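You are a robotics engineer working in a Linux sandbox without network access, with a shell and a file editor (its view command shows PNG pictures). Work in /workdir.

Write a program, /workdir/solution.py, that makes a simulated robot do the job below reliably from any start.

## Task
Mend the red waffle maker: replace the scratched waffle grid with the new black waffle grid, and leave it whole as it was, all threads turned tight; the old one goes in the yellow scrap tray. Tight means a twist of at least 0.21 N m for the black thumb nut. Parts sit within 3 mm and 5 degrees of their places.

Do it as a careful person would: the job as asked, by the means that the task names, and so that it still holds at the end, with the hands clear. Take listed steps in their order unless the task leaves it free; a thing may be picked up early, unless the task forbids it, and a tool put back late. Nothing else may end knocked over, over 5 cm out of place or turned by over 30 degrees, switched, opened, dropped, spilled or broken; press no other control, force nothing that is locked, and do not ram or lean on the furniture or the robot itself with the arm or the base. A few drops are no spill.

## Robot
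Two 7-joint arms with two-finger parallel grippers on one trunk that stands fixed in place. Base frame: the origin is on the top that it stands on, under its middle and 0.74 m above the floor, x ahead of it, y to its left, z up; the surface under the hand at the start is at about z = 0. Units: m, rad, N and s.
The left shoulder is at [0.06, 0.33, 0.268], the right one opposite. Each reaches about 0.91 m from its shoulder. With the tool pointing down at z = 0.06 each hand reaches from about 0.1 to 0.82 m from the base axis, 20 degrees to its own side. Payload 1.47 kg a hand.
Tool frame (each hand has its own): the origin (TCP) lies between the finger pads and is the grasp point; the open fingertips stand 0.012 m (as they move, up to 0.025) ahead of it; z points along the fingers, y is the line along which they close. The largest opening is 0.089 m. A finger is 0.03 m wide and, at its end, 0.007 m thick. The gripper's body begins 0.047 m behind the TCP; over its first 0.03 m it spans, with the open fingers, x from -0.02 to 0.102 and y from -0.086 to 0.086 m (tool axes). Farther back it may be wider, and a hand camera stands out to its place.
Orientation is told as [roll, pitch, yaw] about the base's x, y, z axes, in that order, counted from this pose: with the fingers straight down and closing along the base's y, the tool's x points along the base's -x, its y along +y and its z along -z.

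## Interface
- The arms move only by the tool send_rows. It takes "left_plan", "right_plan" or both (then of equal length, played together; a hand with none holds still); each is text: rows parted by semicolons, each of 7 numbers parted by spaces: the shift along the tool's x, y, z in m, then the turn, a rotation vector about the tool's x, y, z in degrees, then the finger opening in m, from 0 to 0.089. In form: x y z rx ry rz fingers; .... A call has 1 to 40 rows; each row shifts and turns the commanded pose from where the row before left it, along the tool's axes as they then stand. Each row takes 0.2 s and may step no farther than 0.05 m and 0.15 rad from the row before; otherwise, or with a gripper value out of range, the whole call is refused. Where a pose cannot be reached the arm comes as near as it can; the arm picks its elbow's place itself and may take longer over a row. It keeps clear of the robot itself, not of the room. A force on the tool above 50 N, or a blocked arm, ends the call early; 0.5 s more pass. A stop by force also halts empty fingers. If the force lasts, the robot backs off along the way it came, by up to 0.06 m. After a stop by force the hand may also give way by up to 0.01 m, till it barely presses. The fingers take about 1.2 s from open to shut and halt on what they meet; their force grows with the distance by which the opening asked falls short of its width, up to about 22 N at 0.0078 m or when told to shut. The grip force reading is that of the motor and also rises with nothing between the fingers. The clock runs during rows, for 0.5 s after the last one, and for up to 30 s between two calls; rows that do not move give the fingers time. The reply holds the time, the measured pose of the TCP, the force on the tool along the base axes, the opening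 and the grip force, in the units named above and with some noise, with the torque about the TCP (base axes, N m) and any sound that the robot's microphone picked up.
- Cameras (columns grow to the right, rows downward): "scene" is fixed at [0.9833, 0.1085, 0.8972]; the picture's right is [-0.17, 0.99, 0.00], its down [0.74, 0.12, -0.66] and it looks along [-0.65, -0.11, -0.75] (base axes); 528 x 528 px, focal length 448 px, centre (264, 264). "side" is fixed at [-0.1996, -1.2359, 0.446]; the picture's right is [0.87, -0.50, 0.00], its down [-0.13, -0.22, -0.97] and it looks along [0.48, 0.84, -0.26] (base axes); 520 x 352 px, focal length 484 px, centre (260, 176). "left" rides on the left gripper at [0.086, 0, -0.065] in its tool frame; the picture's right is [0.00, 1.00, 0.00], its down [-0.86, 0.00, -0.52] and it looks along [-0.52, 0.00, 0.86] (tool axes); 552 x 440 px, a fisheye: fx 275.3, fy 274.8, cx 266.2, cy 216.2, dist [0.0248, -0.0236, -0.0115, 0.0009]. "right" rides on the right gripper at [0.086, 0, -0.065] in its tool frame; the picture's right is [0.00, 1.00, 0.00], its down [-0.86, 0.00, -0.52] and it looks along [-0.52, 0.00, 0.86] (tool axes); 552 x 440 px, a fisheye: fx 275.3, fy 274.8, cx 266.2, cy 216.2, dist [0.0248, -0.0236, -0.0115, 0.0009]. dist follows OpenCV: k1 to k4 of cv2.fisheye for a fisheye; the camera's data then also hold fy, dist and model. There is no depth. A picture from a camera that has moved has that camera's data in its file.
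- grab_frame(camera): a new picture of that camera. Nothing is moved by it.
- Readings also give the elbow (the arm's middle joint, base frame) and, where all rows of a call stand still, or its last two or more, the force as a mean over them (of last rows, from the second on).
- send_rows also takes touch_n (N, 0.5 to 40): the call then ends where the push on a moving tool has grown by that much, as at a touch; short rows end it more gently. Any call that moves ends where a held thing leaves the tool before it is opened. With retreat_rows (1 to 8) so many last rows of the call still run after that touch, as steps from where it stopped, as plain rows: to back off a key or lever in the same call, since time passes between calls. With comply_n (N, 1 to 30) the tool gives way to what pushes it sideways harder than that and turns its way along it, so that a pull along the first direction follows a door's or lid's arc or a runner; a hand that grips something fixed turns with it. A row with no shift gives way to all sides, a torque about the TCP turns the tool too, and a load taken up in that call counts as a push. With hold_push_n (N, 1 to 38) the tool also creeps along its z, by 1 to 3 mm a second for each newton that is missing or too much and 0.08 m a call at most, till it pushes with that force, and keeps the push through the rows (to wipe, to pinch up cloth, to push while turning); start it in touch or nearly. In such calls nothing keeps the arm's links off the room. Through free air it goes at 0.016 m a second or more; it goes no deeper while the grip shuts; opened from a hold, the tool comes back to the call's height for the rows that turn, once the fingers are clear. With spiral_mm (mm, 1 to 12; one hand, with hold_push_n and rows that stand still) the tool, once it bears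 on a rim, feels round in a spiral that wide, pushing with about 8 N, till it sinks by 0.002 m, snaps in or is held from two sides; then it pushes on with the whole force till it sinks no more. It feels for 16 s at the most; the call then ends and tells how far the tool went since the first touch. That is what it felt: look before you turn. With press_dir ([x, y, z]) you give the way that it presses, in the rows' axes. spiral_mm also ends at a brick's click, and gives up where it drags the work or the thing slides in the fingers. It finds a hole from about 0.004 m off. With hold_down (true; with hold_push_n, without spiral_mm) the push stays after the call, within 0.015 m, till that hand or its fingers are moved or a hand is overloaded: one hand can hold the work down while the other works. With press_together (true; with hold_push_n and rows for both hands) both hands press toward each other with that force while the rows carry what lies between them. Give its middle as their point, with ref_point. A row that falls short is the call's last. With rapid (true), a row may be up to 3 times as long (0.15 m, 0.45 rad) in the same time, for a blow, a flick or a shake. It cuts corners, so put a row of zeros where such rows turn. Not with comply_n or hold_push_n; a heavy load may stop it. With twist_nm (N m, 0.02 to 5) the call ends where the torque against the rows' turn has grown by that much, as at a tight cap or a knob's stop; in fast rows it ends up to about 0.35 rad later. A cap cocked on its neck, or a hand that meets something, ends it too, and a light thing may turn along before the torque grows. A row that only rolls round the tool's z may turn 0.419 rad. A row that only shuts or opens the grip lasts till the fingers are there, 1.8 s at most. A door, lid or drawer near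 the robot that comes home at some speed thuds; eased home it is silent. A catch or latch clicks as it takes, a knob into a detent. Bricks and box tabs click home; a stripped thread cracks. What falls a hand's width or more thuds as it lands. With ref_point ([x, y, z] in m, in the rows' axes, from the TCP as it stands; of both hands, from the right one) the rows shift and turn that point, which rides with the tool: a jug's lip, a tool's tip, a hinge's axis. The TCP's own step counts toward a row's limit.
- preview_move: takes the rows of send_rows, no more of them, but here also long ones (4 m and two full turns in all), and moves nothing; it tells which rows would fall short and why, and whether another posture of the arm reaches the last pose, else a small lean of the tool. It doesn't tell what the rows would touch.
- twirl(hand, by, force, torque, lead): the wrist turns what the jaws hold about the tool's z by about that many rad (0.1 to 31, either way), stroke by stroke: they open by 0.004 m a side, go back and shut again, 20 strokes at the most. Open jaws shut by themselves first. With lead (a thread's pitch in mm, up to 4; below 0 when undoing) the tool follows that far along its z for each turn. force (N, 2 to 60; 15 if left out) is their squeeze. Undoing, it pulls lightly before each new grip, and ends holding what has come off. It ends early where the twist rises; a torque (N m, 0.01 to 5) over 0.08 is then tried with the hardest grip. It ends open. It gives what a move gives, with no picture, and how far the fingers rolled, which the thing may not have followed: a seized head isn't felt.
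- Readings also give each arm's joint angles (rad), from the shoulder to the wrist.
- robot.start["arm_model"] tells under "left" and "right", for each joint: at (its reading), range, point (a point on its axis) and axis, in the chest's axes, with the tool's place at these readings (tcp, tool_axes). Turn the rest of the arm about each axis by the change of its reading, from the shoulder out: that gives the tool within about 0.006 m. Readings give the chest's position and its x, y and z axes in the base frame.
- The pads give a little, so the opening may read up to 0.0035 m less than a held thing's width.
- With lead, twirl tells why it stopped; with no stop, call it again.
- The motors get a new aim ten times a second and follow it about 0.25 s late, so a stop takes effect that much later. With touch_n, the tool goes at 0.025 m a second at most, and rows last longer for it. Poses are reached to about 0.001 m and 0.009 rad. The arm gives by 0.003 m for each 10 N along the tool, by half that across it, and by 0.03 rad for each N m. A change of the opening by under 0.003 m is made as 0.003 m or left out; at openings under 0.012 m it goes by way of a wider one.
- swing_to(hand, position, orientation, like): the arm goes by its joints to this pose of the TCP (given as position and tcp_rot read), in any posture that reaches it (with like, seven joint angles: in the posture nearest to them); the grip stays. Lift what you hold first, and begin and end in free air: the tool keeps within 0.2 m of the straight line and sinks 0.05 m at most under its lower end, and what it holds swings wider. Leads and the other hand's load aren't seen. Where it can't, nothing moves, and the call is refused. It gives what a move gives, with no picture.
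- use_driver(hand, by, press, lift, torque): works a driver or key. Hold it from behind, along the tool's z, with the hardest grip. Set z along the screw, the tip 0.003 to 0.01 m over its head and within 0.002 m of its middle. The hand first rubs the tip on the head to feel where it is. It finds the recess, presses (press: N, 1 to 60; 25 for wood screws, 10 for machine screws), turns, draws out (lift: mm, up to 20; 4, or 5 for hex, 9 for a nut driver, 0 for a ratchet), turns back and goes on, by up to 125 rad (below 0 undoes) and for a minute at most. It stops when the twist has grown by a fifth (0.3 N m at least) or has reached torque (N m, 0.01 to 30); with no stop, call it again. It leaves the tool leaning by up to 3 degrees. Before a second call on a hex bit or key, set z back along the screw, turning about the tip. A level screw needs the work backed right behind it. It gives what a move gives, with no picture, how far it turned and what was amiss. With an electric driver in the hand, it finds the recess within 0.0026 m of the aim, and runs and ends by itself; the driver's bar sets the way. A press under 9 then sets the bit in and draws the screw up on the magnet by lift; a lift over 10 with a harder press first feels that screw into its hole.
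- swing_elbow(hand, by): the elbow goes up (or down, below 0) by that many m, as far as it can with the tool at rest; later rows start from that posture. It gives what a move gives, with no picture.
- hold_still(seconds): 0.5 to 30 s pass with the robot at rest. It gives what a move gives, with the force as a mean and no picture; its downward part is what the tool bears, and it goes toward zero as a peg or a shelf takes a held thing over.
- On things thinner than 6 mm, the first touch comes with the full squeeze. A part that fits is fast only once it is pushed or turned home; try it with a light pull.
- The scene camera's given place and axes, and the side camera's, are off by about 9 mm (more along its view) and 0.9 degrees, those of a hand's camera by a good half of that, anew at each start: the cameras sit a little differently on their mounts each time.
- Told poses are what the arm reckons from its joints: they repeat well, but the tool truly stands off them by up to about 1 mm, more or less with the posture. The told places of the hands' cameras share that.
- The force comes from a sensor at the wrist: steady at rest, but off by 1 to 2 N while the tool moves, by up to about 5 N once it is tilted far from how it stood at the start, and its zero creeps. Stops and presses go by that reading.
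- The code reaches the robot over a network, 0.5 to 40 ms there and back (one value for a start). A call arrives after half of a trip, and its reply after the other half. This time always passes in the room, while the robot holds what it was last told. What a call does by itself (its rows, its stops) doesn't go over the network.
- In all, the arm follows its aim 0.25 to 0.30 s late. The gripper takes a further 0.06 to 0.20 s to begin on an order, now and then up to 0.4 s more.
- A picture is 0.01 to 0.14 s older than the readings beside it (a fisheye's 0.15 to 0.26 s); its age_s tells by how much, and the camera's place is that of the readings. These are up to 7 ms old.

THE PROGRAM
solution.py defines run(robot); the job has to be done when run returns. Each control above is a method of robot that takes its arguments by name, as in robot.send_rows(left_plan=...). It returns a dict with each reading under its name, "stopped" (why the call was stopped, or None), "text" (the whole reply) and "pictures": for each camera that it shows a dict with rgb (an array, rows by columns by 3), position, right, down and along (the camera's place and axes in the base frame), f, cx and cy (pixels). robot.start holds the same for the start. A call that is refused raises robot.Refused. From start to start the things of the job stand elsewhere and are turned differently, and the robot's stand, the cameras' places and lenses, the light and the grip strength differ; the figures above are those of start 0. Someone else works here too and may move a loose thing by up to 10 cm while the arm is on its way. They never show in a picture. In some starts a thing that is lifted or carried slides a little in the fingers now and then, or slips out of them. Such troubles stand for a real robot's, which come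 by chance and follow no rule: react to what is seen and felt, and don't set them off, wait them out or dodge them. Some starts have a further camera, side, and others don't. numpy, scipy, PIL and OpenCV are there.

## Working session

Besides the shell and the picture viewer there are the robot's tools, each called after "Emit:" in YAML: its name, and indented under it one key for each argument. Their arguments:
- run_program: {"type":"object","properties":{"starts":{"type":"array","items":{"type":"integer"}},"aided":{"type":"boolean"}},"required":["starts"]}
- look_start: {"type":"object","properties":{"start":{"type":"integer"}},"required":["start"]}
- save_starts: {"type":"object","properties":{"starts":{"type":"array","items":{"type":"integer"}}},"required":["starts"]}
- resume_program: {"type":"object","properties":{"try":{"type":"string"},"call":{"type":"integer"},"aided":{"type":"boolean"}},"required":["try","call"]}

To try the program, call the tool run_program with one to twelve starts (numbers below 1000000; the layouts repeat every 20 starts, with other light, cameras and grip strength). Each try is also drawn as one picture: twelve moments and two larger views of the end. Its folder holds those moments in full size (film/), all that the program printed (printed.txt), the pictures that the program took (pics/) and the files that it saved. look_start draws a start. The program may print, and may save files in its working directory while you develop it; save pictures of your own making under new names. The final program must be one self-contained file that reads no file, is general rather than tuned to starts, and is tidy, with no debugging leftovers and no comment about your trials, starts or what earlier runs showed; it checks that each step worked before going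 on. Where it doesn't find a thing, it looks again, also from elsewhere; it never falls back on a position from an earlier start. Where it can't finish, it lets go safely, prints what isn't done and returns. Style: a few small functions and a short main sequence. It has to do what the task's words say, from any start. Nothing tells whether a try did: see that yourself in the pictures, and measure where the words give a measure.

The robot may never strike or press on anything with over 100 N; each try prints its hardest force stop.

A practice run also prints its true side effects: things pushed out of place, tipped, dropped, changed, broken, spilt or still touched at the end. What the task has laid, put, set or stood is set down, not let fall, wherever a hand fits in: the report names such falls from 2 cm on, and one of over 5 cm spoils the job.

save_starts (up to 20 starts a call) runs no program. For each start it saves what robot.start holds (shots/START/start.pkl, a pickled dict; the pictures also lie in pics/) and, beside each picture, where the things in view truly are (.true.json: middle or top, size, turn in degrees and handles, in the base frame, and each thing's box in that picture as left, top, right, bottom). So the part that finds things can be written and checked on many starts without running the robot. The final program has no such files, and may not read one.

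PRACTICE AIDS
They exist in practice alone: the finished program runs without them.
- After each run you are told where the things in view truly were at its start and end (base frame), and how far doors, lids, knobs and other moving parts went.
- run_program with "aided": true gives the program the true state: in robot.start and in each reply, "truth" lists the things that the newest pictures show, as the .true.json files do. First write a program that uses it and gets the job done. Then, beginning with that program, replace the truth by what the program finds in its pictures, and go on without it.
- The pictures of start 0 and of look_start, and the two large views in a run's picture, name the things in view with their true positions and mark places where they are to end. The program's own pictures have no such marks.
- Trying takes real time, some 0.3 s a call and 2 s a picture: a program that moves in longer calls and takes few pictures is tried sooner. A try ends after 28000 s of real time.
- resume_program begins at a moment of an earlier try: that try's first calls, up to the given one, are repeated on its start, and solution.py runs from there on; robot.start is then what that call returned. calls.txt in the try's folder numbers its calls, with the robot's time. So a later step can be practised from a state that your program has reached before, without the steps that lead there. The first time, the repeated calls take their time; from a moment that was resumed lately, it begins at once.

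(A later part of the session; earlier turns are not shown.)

View /workdir/tmp/sc0.png

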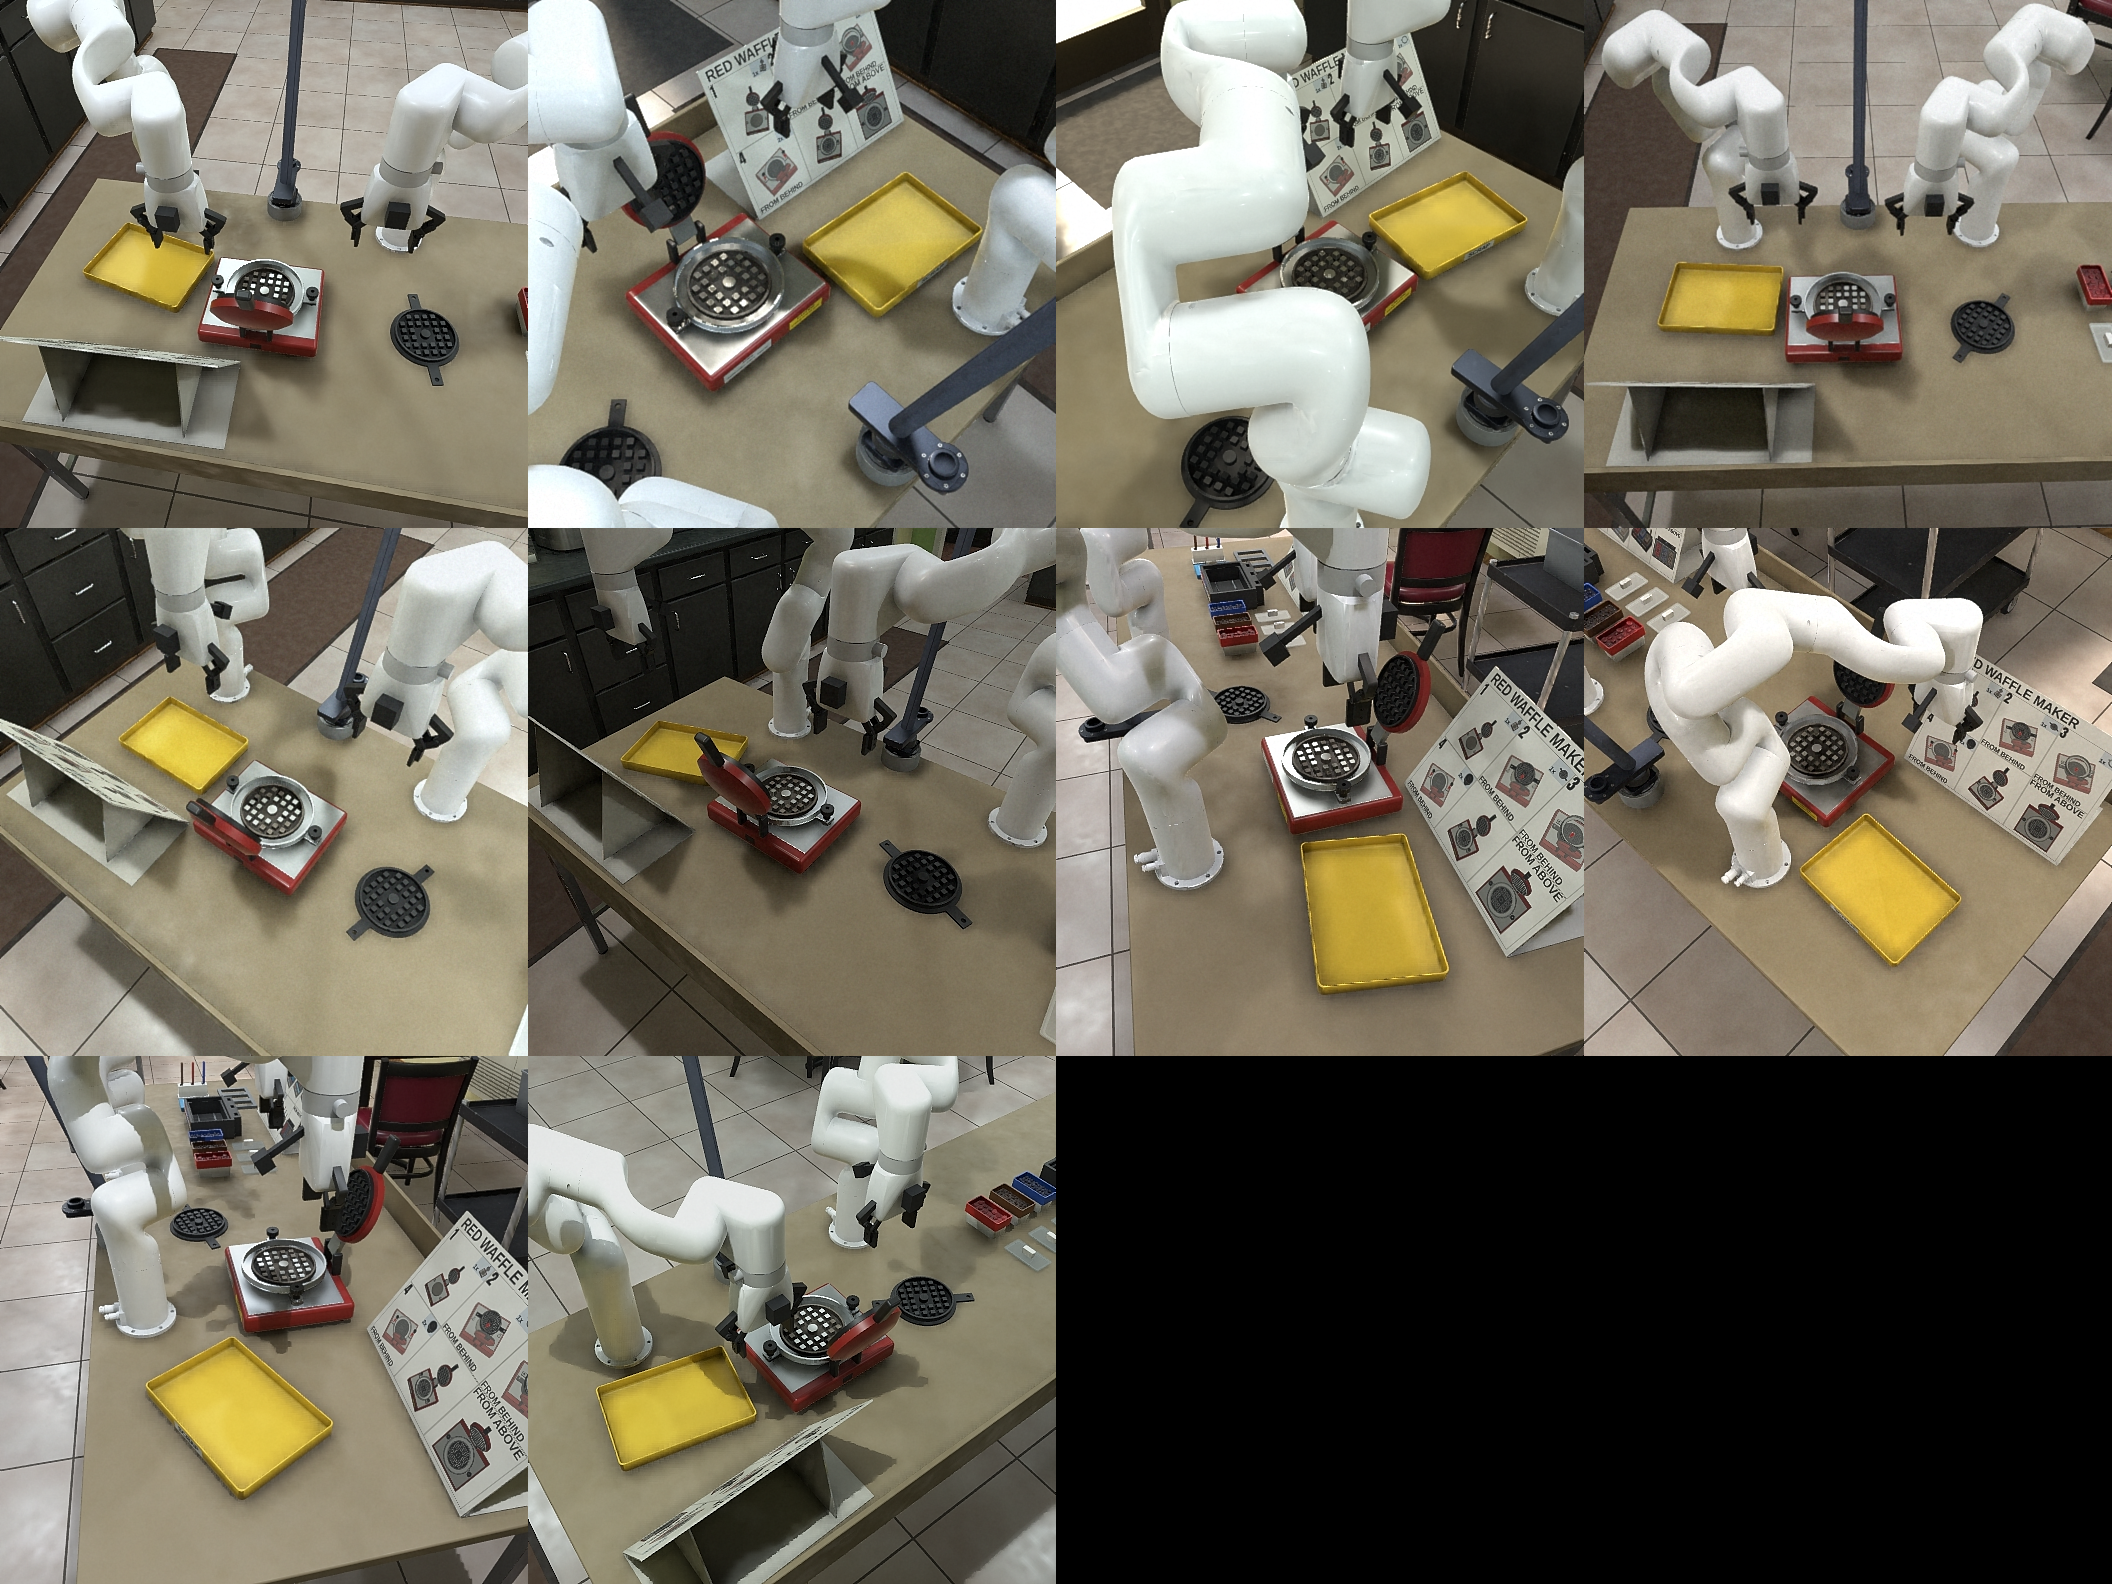

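View /workdir/tmp/sc1.png

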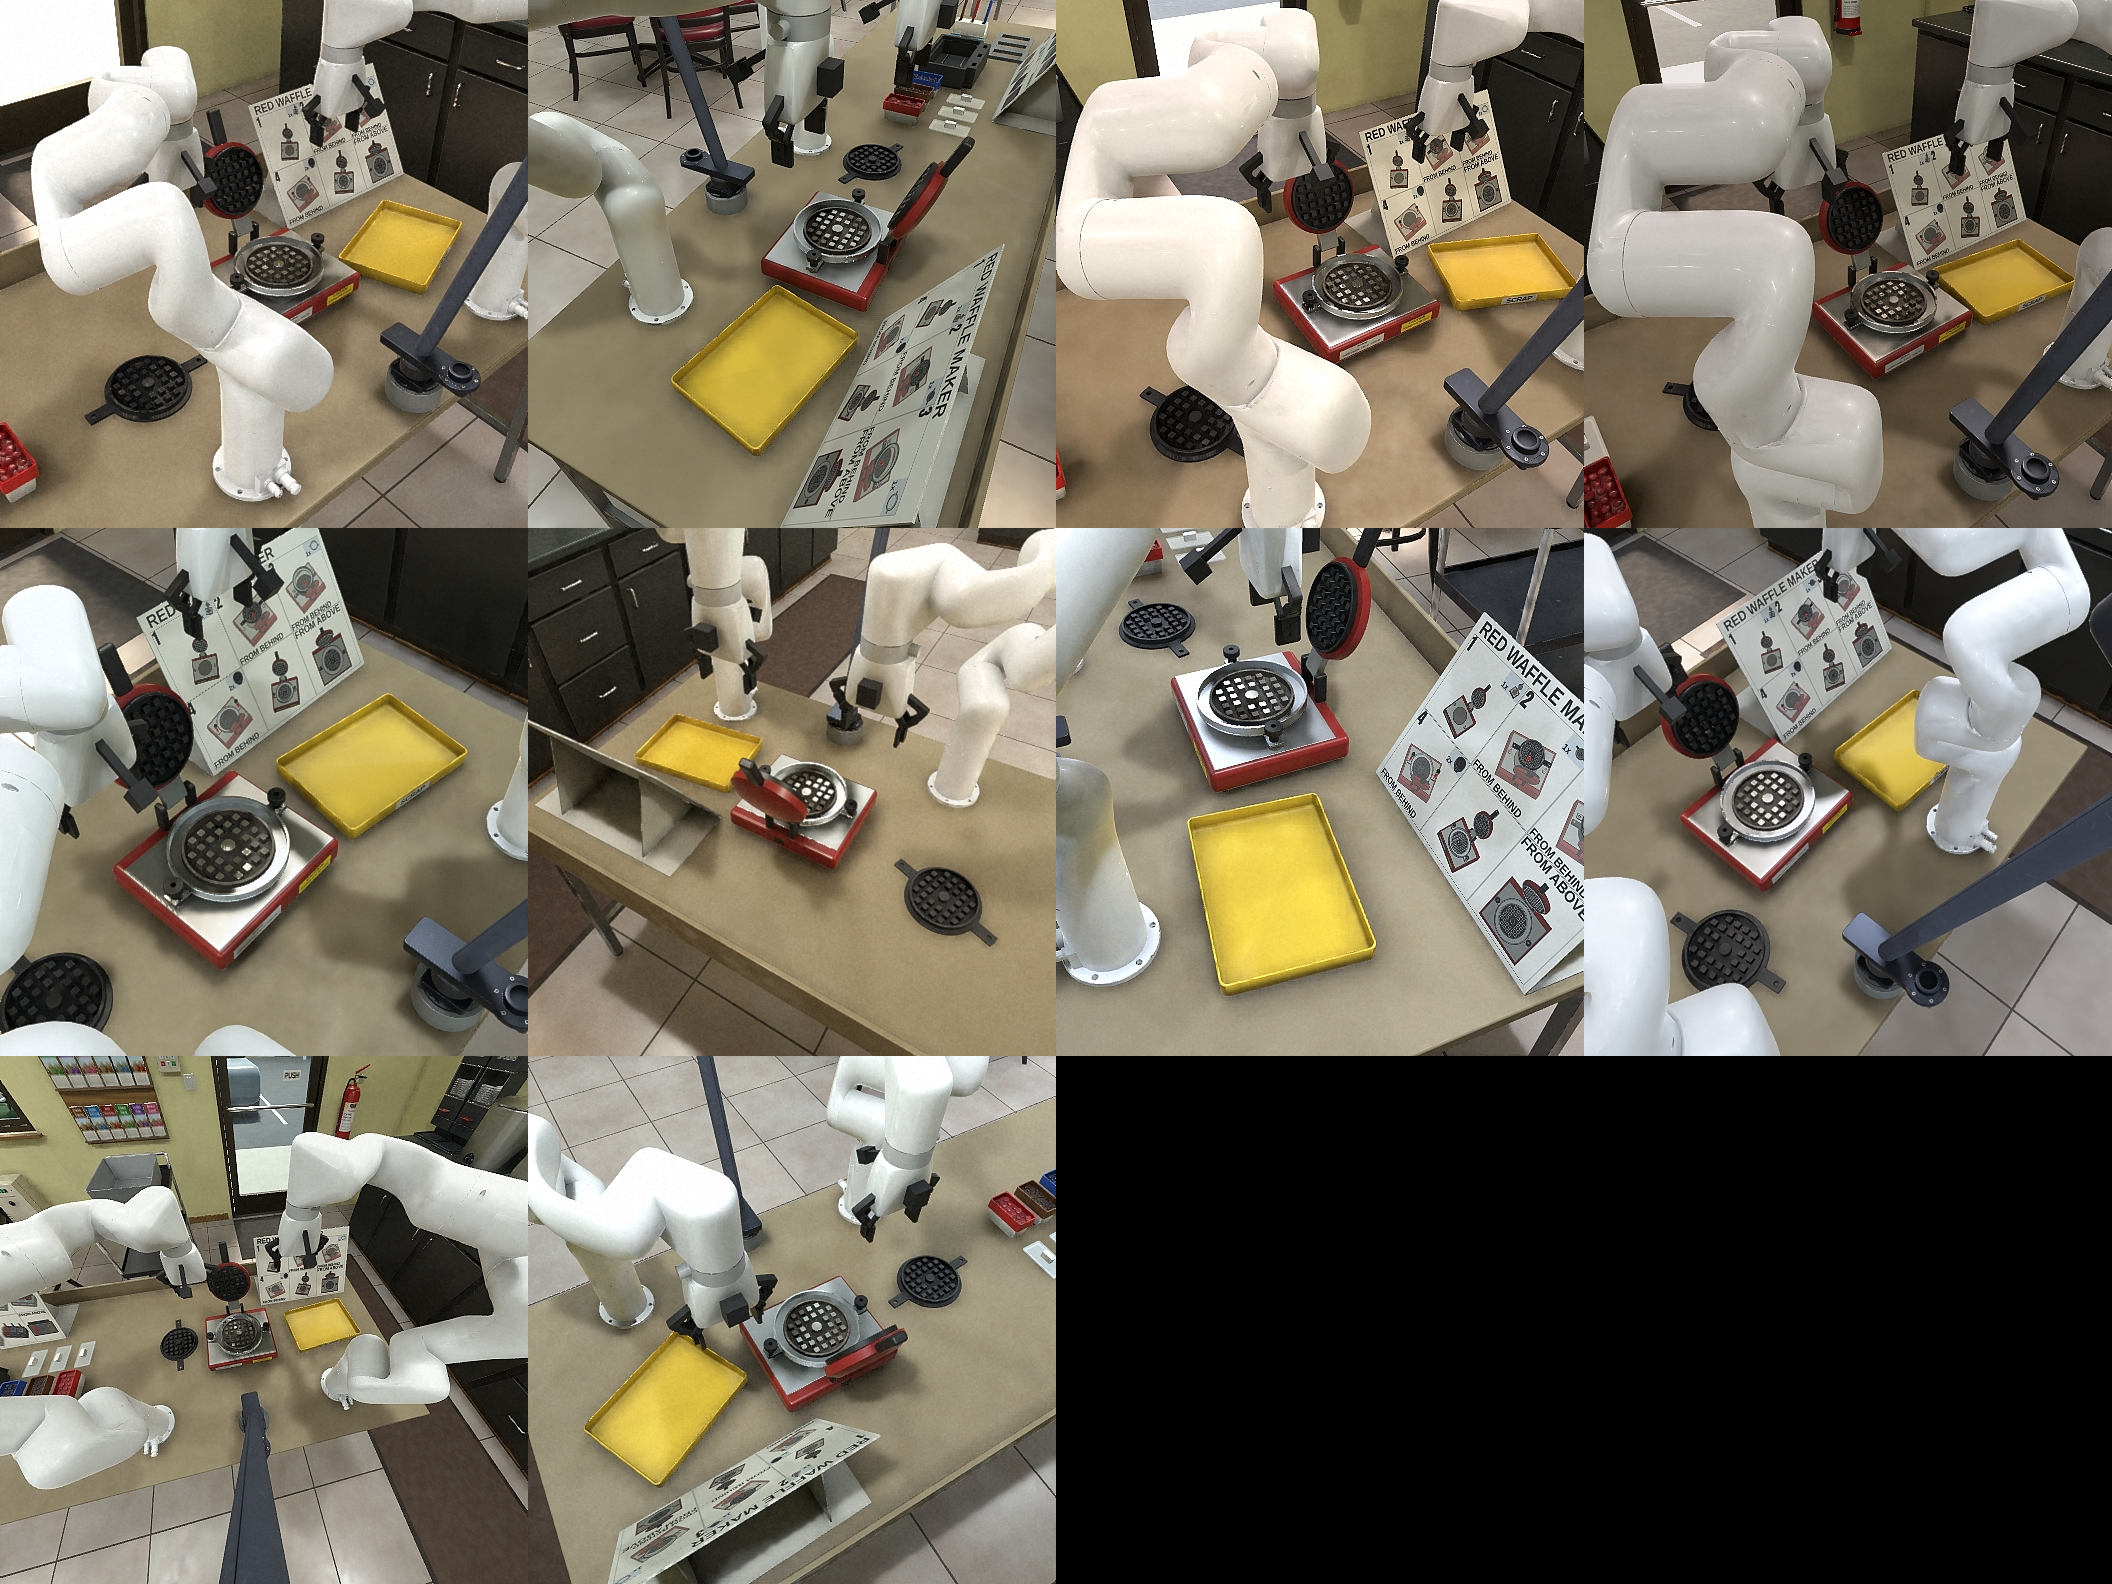

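```bash
cd /workdir; mkdir -p dev; cat > dev/lib0.py <<'E'
import numpy as np, pickle
from scipy.spatial.transform import Rotation as Rot
R0 = np.diag([-1.0, 1.0, -1.0])
def rot_of(rpy): return Rot.from_euler('xyz', rpy).as_matrix() @ R0
def rpy_of(R): return Rot.from_matrix(R @ R0).as_euler('xyz')
class Arm:
    def __init__(s, robot, side):
        s.robot, s.side = robot, side
        s.read(robot.start); s.fingers = s.opening if s.opening < 0.088 else 0.089
    def read(s, r):
        k = s.side + '_'
        s.r = r
        s.p = np.array(r[k + 'position']); s.R = rot_of(r[k + 'tcp_rot'])
        s.opening = r[k + 'opening']; s.f = np.array(r[k + 'ft_force']); s.t = np.array(r[k + 'wrist_torque'])
        s.q = np.array(r[k + 'joint angles'])
        return r
    def send(s, rows, **kw):
        txt = '; '.join(' '.join('%.5f' % v for v in row) for row in rows)
        r = s.read(s.robot.send_rows(**{s.side + '_plan': txt}, **kw))
        s.log(r); return r
    def log(s, r):
        print(s.side, 't=%.1f' % r['clock'], s.p, np.round(np.degrees(rpy_of(s.R)), 2), 'F', s.f, 'T', s.t, 'op', s.opening, r[s.side + '_finger_force'], 'q', s.q, r['stopped'], list(r['pictures']))
    def rows(s, p, R, fingers, step=0.04, turn=0.13):
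        d = np.array(p) - s.p
        rv = Rot.from_matrix(s.R.T @ R).as_rotvec()
        n = int(max(1, np.ceil(np.linalg.norm(d) / step), np.ceil(np.linalg.norm(rv) / turn)))
        out = []
        for i in range(n):
            Ri = s.R @ Rot.from_rotvec(rv * i / n).as_matrix()
            out.append([*(Ri.T @ d / n), *np.degrees(rv / n), fingers])
        return out
    def go(s, p, R=None, fingers=None, step=0.04, still=0, **kw):
        if fingers is not None: s.fingers = fingers
        R = s.R if R is None else R
        return s.send(s.rows(p, R, s.fingers, step) + [[0]*6+[s.fingers]]*still, **kw)
    def grip(s, w, n=2):
        s.fingers = w
        return s.send([[0] * 6 + [w]] * n)
    def pic(s, name, cam=None):
        cam = cam or s.side
        r = s.robot.grab_frame(camera=cam)
        pc = dict(r['pictures'][cam]); pc['tcp'] = s.p; pc['R'] = s.R; pc['truth'] = r.get('truth'); pc['opening']=s.opening
        pickle.dump(pc, open(name + '.pkl', 'wb'))
        return pc
def ori(yaw=0, pitch=0, roll=0): return rot_of(np.radians([roll, pitch, yaw]))
E
cat > dev/e1.py <<'E'
def run(robot):
    print([a for a in dir(robot) if not a.startswith('_')])
    print(robot.start.get('truth'))
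    L, R = Arm(robot, 'left'), Arm(robot, 'right')
    r = R.go([0.36, -0.26, 0.30], ori(0, -10)); print(r['text']); print(r.keys())
    R.pic('leaf1')
    R.go([0.42, -0.26, 0.22], ori(0, -30)); R.pic('leaf2')
    R.go([0.30, -0.35, 0.35], ori(0))
    L.go([0.40, 0.38, 0.20], ori(0)); L.pic('g1')
    L.go([0.42, 0.38, 0.10], ori(0)); L.pic('g2')
    L.go([0.42, 0.38, 0.045], ori(0)); L.pic('g3')
    L.go([0.33, 0.38, 0.045], ori(0,-20)); L.pic('g4')
    L.go([0.28, 0.37, 0.045], ori(0,-20)); L.pic('g5')
    L.go([0.33, 0.38, 0.25], ori(0))
    L.go([0.365, 0.0, 0.25], ori(0)); L.pic('m1')
    L.go([0.39, 0.0, 0.15], ori(0)); L.pic('m2')
    L.go([0.365, 0.11, 0.15], ori(0)); L.pic('m3')
    L.go([0.40, 0.11, 0.125], ori(0)); L.pic('m4')
    L.go([0.365, 0.11, 0.125], ori(0))
    L.go([0.365, 0.11, 0.105], ori(0,-25)); L.pic('m5')
    L.go([0.365, 0.11, 0.15], ori(0))
    L.go([0.365, 0.11, 0.15], ori(-90)); L.pic('m6')
    L.go([0.365, 0.13, 0.105], ori(-90,-35)); L.pic('m7')
    L.go([0.365, 0.135, 0.105], ori(-90,-55)); L.pic('m8')
    L.go([0.365, 0.2, 0.2], ori(-90))
E
cat dev/lib0.py dev/e1.py > solution.py
```

```text
(no output)
```

Emit:
run_program:
  starts: [0]
  aided: true

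```text
start 0: the program ran to its end; ended at 34 s after 35 calls; force stops 0; side effects: none; picture: runs/002_start0/film.png
truly, at the start (base frame, m): black waffle grid middle [0.381, 0.38, 0.009], turned -170.0 degrees; batter drip ring middle [0.365, 0.0, 0.077], turned -90.0 degrees; black thumb nut middle [0.365, 0.11, 0.085], turned -90.0 degrees; black thumb nut middle [0.365, -0.11, 0.085], turned -90.0 degrees; scratched waffle grid middle [0.365, 0.0, 0.071], turned -90.0 degrees; scrap top [0.282, -0.316, 0.004], turned -105.0 degrees; red waffle maker lid middle [0.52, 0.0, 0.206], turned to 112.0 degrees (shut 0.0, open 112.0); waffle maker leaflet middle [0.617, -0.237, 0.133], turned -88.0 degrees; red waffle maker middle [0.37, 0.0, 0.055], turned -90.0 degrees; yellow scrap tray middle [0.282, -0.316, 0.015], turned -105.0 degrees
truly, at the end (base frame, m): black waffle grid middle [0.381, 0.38, 0.009], turned -170.0 degrees; batter drip ring middle [0.365, 0.0, 0.077], turned -90.0 degrees; black thumb nut middle [0.365, 0.11, 0.085], turned -90.0 degrees; black thumb nut middle [0.365, -0.11, 0.085], turned -90.0 degrees; scratched waffle grid middle [0.365, 0.0, 0.071], turned -90.0 degrees; scrap top [0.282, -0.316, 0.004], turned -105.0 degrees; red waffle maker middle [0.37, 0.0, 0.055], turned -90.0 degrees; red waffle maker lid middle [0.52, 0.0, 0.206], turned to 112.0 degrees (shut 0.0, open 112.0); yellow scrap tray middle [0.282, -0.316, 0.015], turned -105.0 degrees; waffle maker leaflet middle [0.617, -0.237, 0.133], turned -88.0 degrees
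truly, parts that move: red waffle maker lid turns from 0 (shut) to 112 (open) degrees: 112 at the start, 112 to 112 on the way, 112 at the end
 [ 0.1  0.1 -0.1] T [-0.01  0.    0.  ] op 0.0889 0.0 q [ 1.429 -0.866 -1.625  2.532 -1.159  0.981 -2.466] None []
left t=10.3 [0.33   0.3795 0.0454] [  0. -20.   0.] F [ 0.3 -0.1 -0.4] T [0.02 0.02 0.02] op 0.0889 0.0 q [ 0.665 -0.951 -1.468  3.046 -1.686  0.684 -2.396] None []
left t=12.1 [0.3019 0.3745 0.0449] [  0. -20.   0.] F [ 0.2  0.3 -0.2] T [-0.03  0.01 -0.01] op 0.0889 0.1 q [ 0.433 -0.976 -1.41   3.159 -1.667  0.674 -2.519] None []
left t=15.0 [0.3295 0.379  0.2502] [ 0.11 -0.23  0.23] F [-0.2 -0.4 -0.2] T [ 0.06 -0.04  0.  ] op 0.0889 0.1 q [ 0.873 -1.056 -0.733  2.536 -0.625  1.532 -2.658] None []
left t=18.3 [0.3641 0.0017 0.2502] [ 0.   -0.11 -0.17] F [ 0.2  0.  -0.4] T [ 0.    0.02 -0.01] op 0.0889 0.1 q [ 1.435 -0.105 -0.588  2.073 -0.065  1.155 -2.269] None []
left t=20.3 [ 0.3894 -0.0019  0.15  ] [-0.23  0.29 -0.17] F [-0.1  0.1  0.1] T [-0.01 -0.01  0.  ] op 0.0889 0.0 q [ 1.372  0.108 -0.595  2.171  0.087  0.885 -2.423] None []
left t=21.7 [0.3648 0.1104 0.1507] [0.   0.23 0.17] F [ 0.4  0.  -0.4] T [-0.01  0.06  0.  ] op 0.0889 0.1 q [ 1.333 -0.265 -0.698  2.491 -0.22   0.871 -2.342] None []
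left t=22.7 [0.4007 0.1107 0.1251] [ 0.17 -0.11  0.23] F [-0.1  0.2  0.1] T [-0.04 -0.02  0.  ] op 0.0889 0.1 q [ 1.353 -0.084 -0.777  2.429 -0.091  0.773 -2.496] None []
left t=23.5 [0.3638 0.1092 0.1248] [ 0.17 -0.29 -0.34] F [-0.1  0.  -0.2] T [-0.01 -0.01  0.  ] op 0.0889 0.1 q [ 1.339 -0.204 -0.709  2.532 -0.197  0.771 -2.363] None []
left t=24.9 [0.3651 0.1101 0.1048] [ -0.11 -24.92   0.11] F [-0.1  0.1  0.1] T [-0.01 -0.01 -0.01] op 0.0889 0.1 q [ 1.054 -0.243 -0.415  2.763 -0.998  0.419 -1.616] None []
left t=26.3 [0.3656 0.1104 0.1502] [-0.11  0.   -0.11] F [ 0.3 -0.2 -0.4] T [ 0.03  0.04 -0.01] op 0.0889 0.1 q [ 1.34  -0.267 -0.705  2.494 -0.225  0.864 -2.344] None []
left t=30.4 [0.3647 0.1105 0.1503] [  0.11   0.23 -89.9 ] F [ 0.5 -0.1  0.1] T [0.01 0.06 0.  ] op 0.0889 0.1 q [ 2.51  -1.946 -1.028  2.354 -1.473  2.217 -3.061] None []
left t=31.3 [0.3638 0.1105 0.1491] [ -0.23  -0.97 -89.38] F [ 0.2 -0.1  0.2] T [0.   0.03 0.  ] op 0.0889 0.0 q [ 2.534 -2.018 -0.993  2.363 -1.504  2.264 -3.054] None []
left t=32.9 [0.3626 0.1106 0.1481] [ -0.11  -2.01 -89.38] F [-0.1  0.1 -0.2] T [-0.02 -0.01  0.01] op 0.0889 0.0 q [ 2.519 -2.03  -0.997  2.381 -1.511  2.253 -3.06 ] None []
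left t=33.7 [0.3626 0.1298 0.1607] [ -0.11  -1.49 -89.32] F [ 0.  -0.1 -0.2] T [0. 0. 0.] op 0.0889 0.1 q [ 2.494 -2.025 -0.949  2.388 -1.461  2.288 -3.067] None []
```

```bash
cd /workdir; ls -R runs/002_start0; cut -c1-400 runs/002_start0/printed.txt | head -40; cat runs/002_start0/calls.txt | cut -c1-200 | head
```

```text
runs/002_start0:
calls.txt
film
film.png
g1.pkl
g2.pkl
g3.pkl
g4.pkl
g5.pkl
leaf1.pkl
leaf2.pkl
m1.pkl
m2.pkl
m3.pkl
m4.pkl
m5.pkl
m6.pkl
m7.pkl
m8.pkl
pics
printed.txt
solution.py

runs/002_start0/film:
00_0s.png
01_6s.png
02_6s.png
03_12s.png
04_12s.png
05_18s.png
06_18s.png
07_23s.png
08_23s.png
09_30s.png
10_30s.png
11_34s.png

runs/002_start0/pics:
000_left.json
000_left.png
000_right.json
000_right.png
000_scene.json
000_scene.png
000_side.json
000_side.png
002_right.json
002_right.png
004_right.json
004_right.png
008_left.json
008_left.png
010_left.json
010_left.png
012_left.json
012_left.png
014_left.json
014_left.png
017_left.json
017_left.png
021_left.json
021_left.png
023_left.json
023_left.png
025_left.json
025_left.png
027_left.json
027_left.png
031_left.json
031_left.png
035_left.json
035_left.png
037_left.json
037_left.png
039_left.json
039_left.png
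['Refused', 'start']
[{'name': 'black waffle grid', 'centre': [0.381, 0.38, 0.009], 'size': [0.244, 0.156, 0.018], 'yaw': -170.0, 'tilt': 0, 'foot_top_z': [0.0, 0.018]}, {'name': 'batter drip ring', 'centre': [0.365, 0.0, 0.077], 'size': [0.244, 0.184, 0.017], 'yaw': -90.0, 'tilt': 0, 'foot_top_z': [0.068, 0.085]}, {'name': 'black thumb nut', 'centre': [0.365, 0.11, 0.085], 'size': [0.028, 0.028, 0.028], 'yaw': -90.0,
right t=1.6 [ 0.36   -0.2602  0.3   ] [ -0.11 -10.2   -0.  ] F [-0.2  0.3 -0.3] T [-0.05 -0.03 -0.01] op 0.0889 0.1 q [ 1.117 -0.935 -0.569  2.468 -0.574  1.405 -2.354] None []
clock: 1.6
left_position: [0.4055, 0.2231, 0.3262]
left_tcp_rot: [0.0, 0.0, 0.0]
left_ft_force: [0.2, 0.0, 0.0]
left_wrist_torque: [-0.01, 0.03, 0.0]
left_opening: 0.0889
left_finger_force: 0.1
left_joint angles: [1.454, -0.688, -0.826, 2.121, -0.487, 1.534, -2.365]
left_elbow: [0.0798, 0.492, 0.5169]
right_position: [0.36, -0.2602, 0.3]
right_tcp_rot: [-0.002, -0.178, 0.0]
right_ft_force: [-0.2, 0.3, -0.3]
right_wrist_torque: [-0.05, -0.03, -0.01]
right_opening: 0.0889
right_finger_force: 0.1
right_joint angles: [1.117, -0.935, -0.569, 2.468, -0.574, 1.405, -2.354]
right_elbow: [-0.0072, -0.5312, 0.4771]
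right joints allow a turn about the tool's z of: [6.283, -1.571]
chest position: [0.0001, 0.0003, 0.2679]
chest axes: [[1.0, -0.0001, 0.0], [0.0001, 1.0, 0.0], [0.0, 0.0, 1.0]]
dict_keys(['stopped', 'text', 'clock', 'left_position', 'left_tcp_rot', 'left_ft_force', 'left_wrist_torque', 'left_opening', 'left_finger_force', 'left_joint angles', 'left_elbow', 'right_position', 'right_tcp_rot', 'right_ft_force', 'right_wrist_torque', 'right_opening', 'right_finger_force', 'right_joint angles', 'right_elbow', "right joints allow a turn about the tool's z of", 'chest position'
right t=2.8 [ 0.4199 -0.2596  0.2201] [  0.   -29.39  -0.29] F [-0.4  0.  -0.4] T [-0.02 -0.07  0.  ] op 0.0889 0.1 q [ 0.998 -0.888 -0.726  2.768 -1.047  0.845 -2.155] None []
right t=4.3 [ 0.2996 -0.3512  0.3487] [ 0.29 -0.57  0.23] F [0.2 0.3 0. ] T [-0.04  0.03  0.  ] op 0.0889 0.1 q [ 0.972 -1.072 -0.527  2.318 -0.473  1.792 -2.564] None []
left t=6.1 [0.4001 0.3799 0.2003] [-0.11  0.    0.  ] F [-0.3 -0.3  0.2] T [ 0.04 -0.04  0.  ] op 0.0889 0.2 q [ 1.154 -0.956 -1.056  2.447 -0.808  1.384 -2.59 ] None []
left t=7.3 [0.4195 0.3806 0.1   ] [0.   0.17 0.  ] F [0.2 0.1 0.1] T [-0.01  0.03  0.  ] op 0.0889 0.1 q [ 1.312 -0.888 -1.405  2.513 -1.016  1.124 -2.529] None []
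left t=8.3 [0.4209 0.38   0.0449] [ 0.11 -0.23  0.  ] F [ 0.1  0.1 -0.1] T [-0.01  0.    0.  ] op 0.0889 0.0 q [ 1.429 -0.866 -1.625  2.532 -1.159  0.981 -2.466] None []
left t=10.3 [0.33   0.3795 0.0454] [  0. -20.   0.] F [ 0.3 -0.1 -0.4] T [0.02 0.02 0.02] op 0.0889 0.0 q [ 0.665 -0.951 -1.468  3.046 -1.686  0.684 -2.396] None []
left t=12.1 [0.3019 0.3745 0.0449] [  0. -20.   0.] F [ 0.2  0.3 -0.2] T [-0.03  0.01 -0.01] op 0.0889 0.1 q [ 0.433 -0.976 -1.41   3.159 -1.667  0.674 -2.519] None []
left t=15.0 [0.3295 0.379  0.2502] [ 0.11 -0.23  0.23] F [-0.2 -0.4 -0.2] T [ 0.06 -0.04  0.  ] op 0.0889 0.1 q [ 0.873 -1.056 -0.733  2.536 -0.625  1.532 -2.658] None []
left t=18.3 [0.3641 0.0017 0.2502] [ 0.   -0.11 -0.17] F [ 0.2  0.  -0.4] T [ 0.    0.02 -0.01] op 0.0889 0.1 q [ 1.435 -0.105 -0.588  2.073 -0.065  1.155 -2.269] None []
left t=20.3 [ 0.3894 -0.0019  0.15  ] [-0.23  0.29 -0.17] F [-0.1  0.1  0.1] T [-0.01 -0.01  0.  ] op 0.0889 0.0 q [ 1.372  0.108 -0.595  2.171  0.087  0.885 -2.423] None []
left t=21.7 [0.3648 0.1104 0.1507] [0.   0.23 0.17] F [ 0.4  0.  -0.4] T [-0.01  0.06  0.  ] op 0.0889 0.1 q [ 1.333 -0.265 -0.698  2.491 -0.22   0.871 -2.342] None []
left t=22.7 [0.4007 0.1107 0.1251] [ 0.17 -0.11  0.23] F [-0.1  0.2  0.1] T [-0.04 -0.02  0.  ] op 0.0889 0.1 q [ 1.353 -0.084 -0.777  2.429 -0.091  0.773 -2.496] None []
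left t=23.5 [0.3638 0.1092 0.1248] [ 0.17 -0.29 -0.34] F [-0.1  0.  -0.2] T [-0.01 -0.01  0.  ] op 0.0889 0.1 q [ 1.339 -0.204 -0.709  2.532 -0.197  0.771 -2.363] None []
left t=24.9 [0.3651 0.1101 0.1048] [ -0.11 -24.92   0.11] F [-0.1  0.1  0.1] T [-0.01 -0.01 -0.01] op 0.0889 0.1 q [ 1.054 -0.243 -0.415  2.763 -0.998  0.419 -1.616] None []
left t=26.3 [0.3656 0.1104 0.1502] [-0.11  0.   -0.11] F [ 0.3 -0.2 -0.4] T [ 0.03  0.04 -0.01] op 0.0889 0.1 q [ 1.34  -0.267 -0.705  2.494 -0.225  0.864 -2.344] None []
left t=30.4 [0.3647 0.1105 0.1503] [  0.11   0.23 -89.9 ] F [ 0.5 -0.1  0.1] T [0.01 0.06 0.  ] op 0.0889 0.1 q [ 2.51  -1.946 -1.028  2.354 -1.473  2.217 -3.061] None []
1 1.6 s send_rows
2 1.6 s grab_frame
3 2.8 s send_rows
4 2.8 s grab_frame
5 4.3 s send_rows
6 6.1 s send_rows
7 6.1 s grab_frame
8 7.3 s send_rows
9 7.3 s grab_frame
10 8.3 s send_rows
```

```bash
cd /workdir; cat > dev/mont.py <<'E'
import sys, pickle, numpy as np, cv2
out, cols, sc = sys.argv[1], int(sys.argv[2]), float(sys.argv[3])
ims=[]
for f in sys.argv[4:]:
    if f.endswith('.pkl'): im=pickle.load(open(f,'rb'))['rgb'][...,::-1]
    else: im=cv2.imread(f)
    if im.shape[:2]==(440,552): im=im[::-1,::-1]
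    im=(255*(im/255.)**0.75).astype(np.uint8)
    im=cv2.resize(im,None,fx=sc,fy=sc,interpolation=cv2.INTER_CUBIC if sc>1 else cv2.INTER_AREA)
    cv2.putText(im,'/'.join(f.split('/')[1:]),(3,14),0,0.45,(0,255,255),1)
    ims.append(im)
h=max(i.shape[0] for i in ims); w=max(i.shape[1] for i in ims)
W=np.zeros((h*((len(ims)+cols-1)//cols),w*cols,3),np.uint8)
for k,i in enumerate(ims): W[h*(k//cols):h*(k//cols)+i.shape[0],w*(k%cols):w*(k%cols)+i.shape[1]]=i
cv2.imwrite(out,W)
E
D=runs/002_start0; python3 dev/mont.py tmp/a.png 2 1.7 $D/leaf1.pkl $D/leaf2.pkl $D/g2.pkl $D/g3.pkl;  python3 dev/mont.py tmp/b.png 2 1.7 $D/m1.pkl $D/m2.pkl $D/m4.pkl $D/m5.pkl
```

```text
(no output)
```

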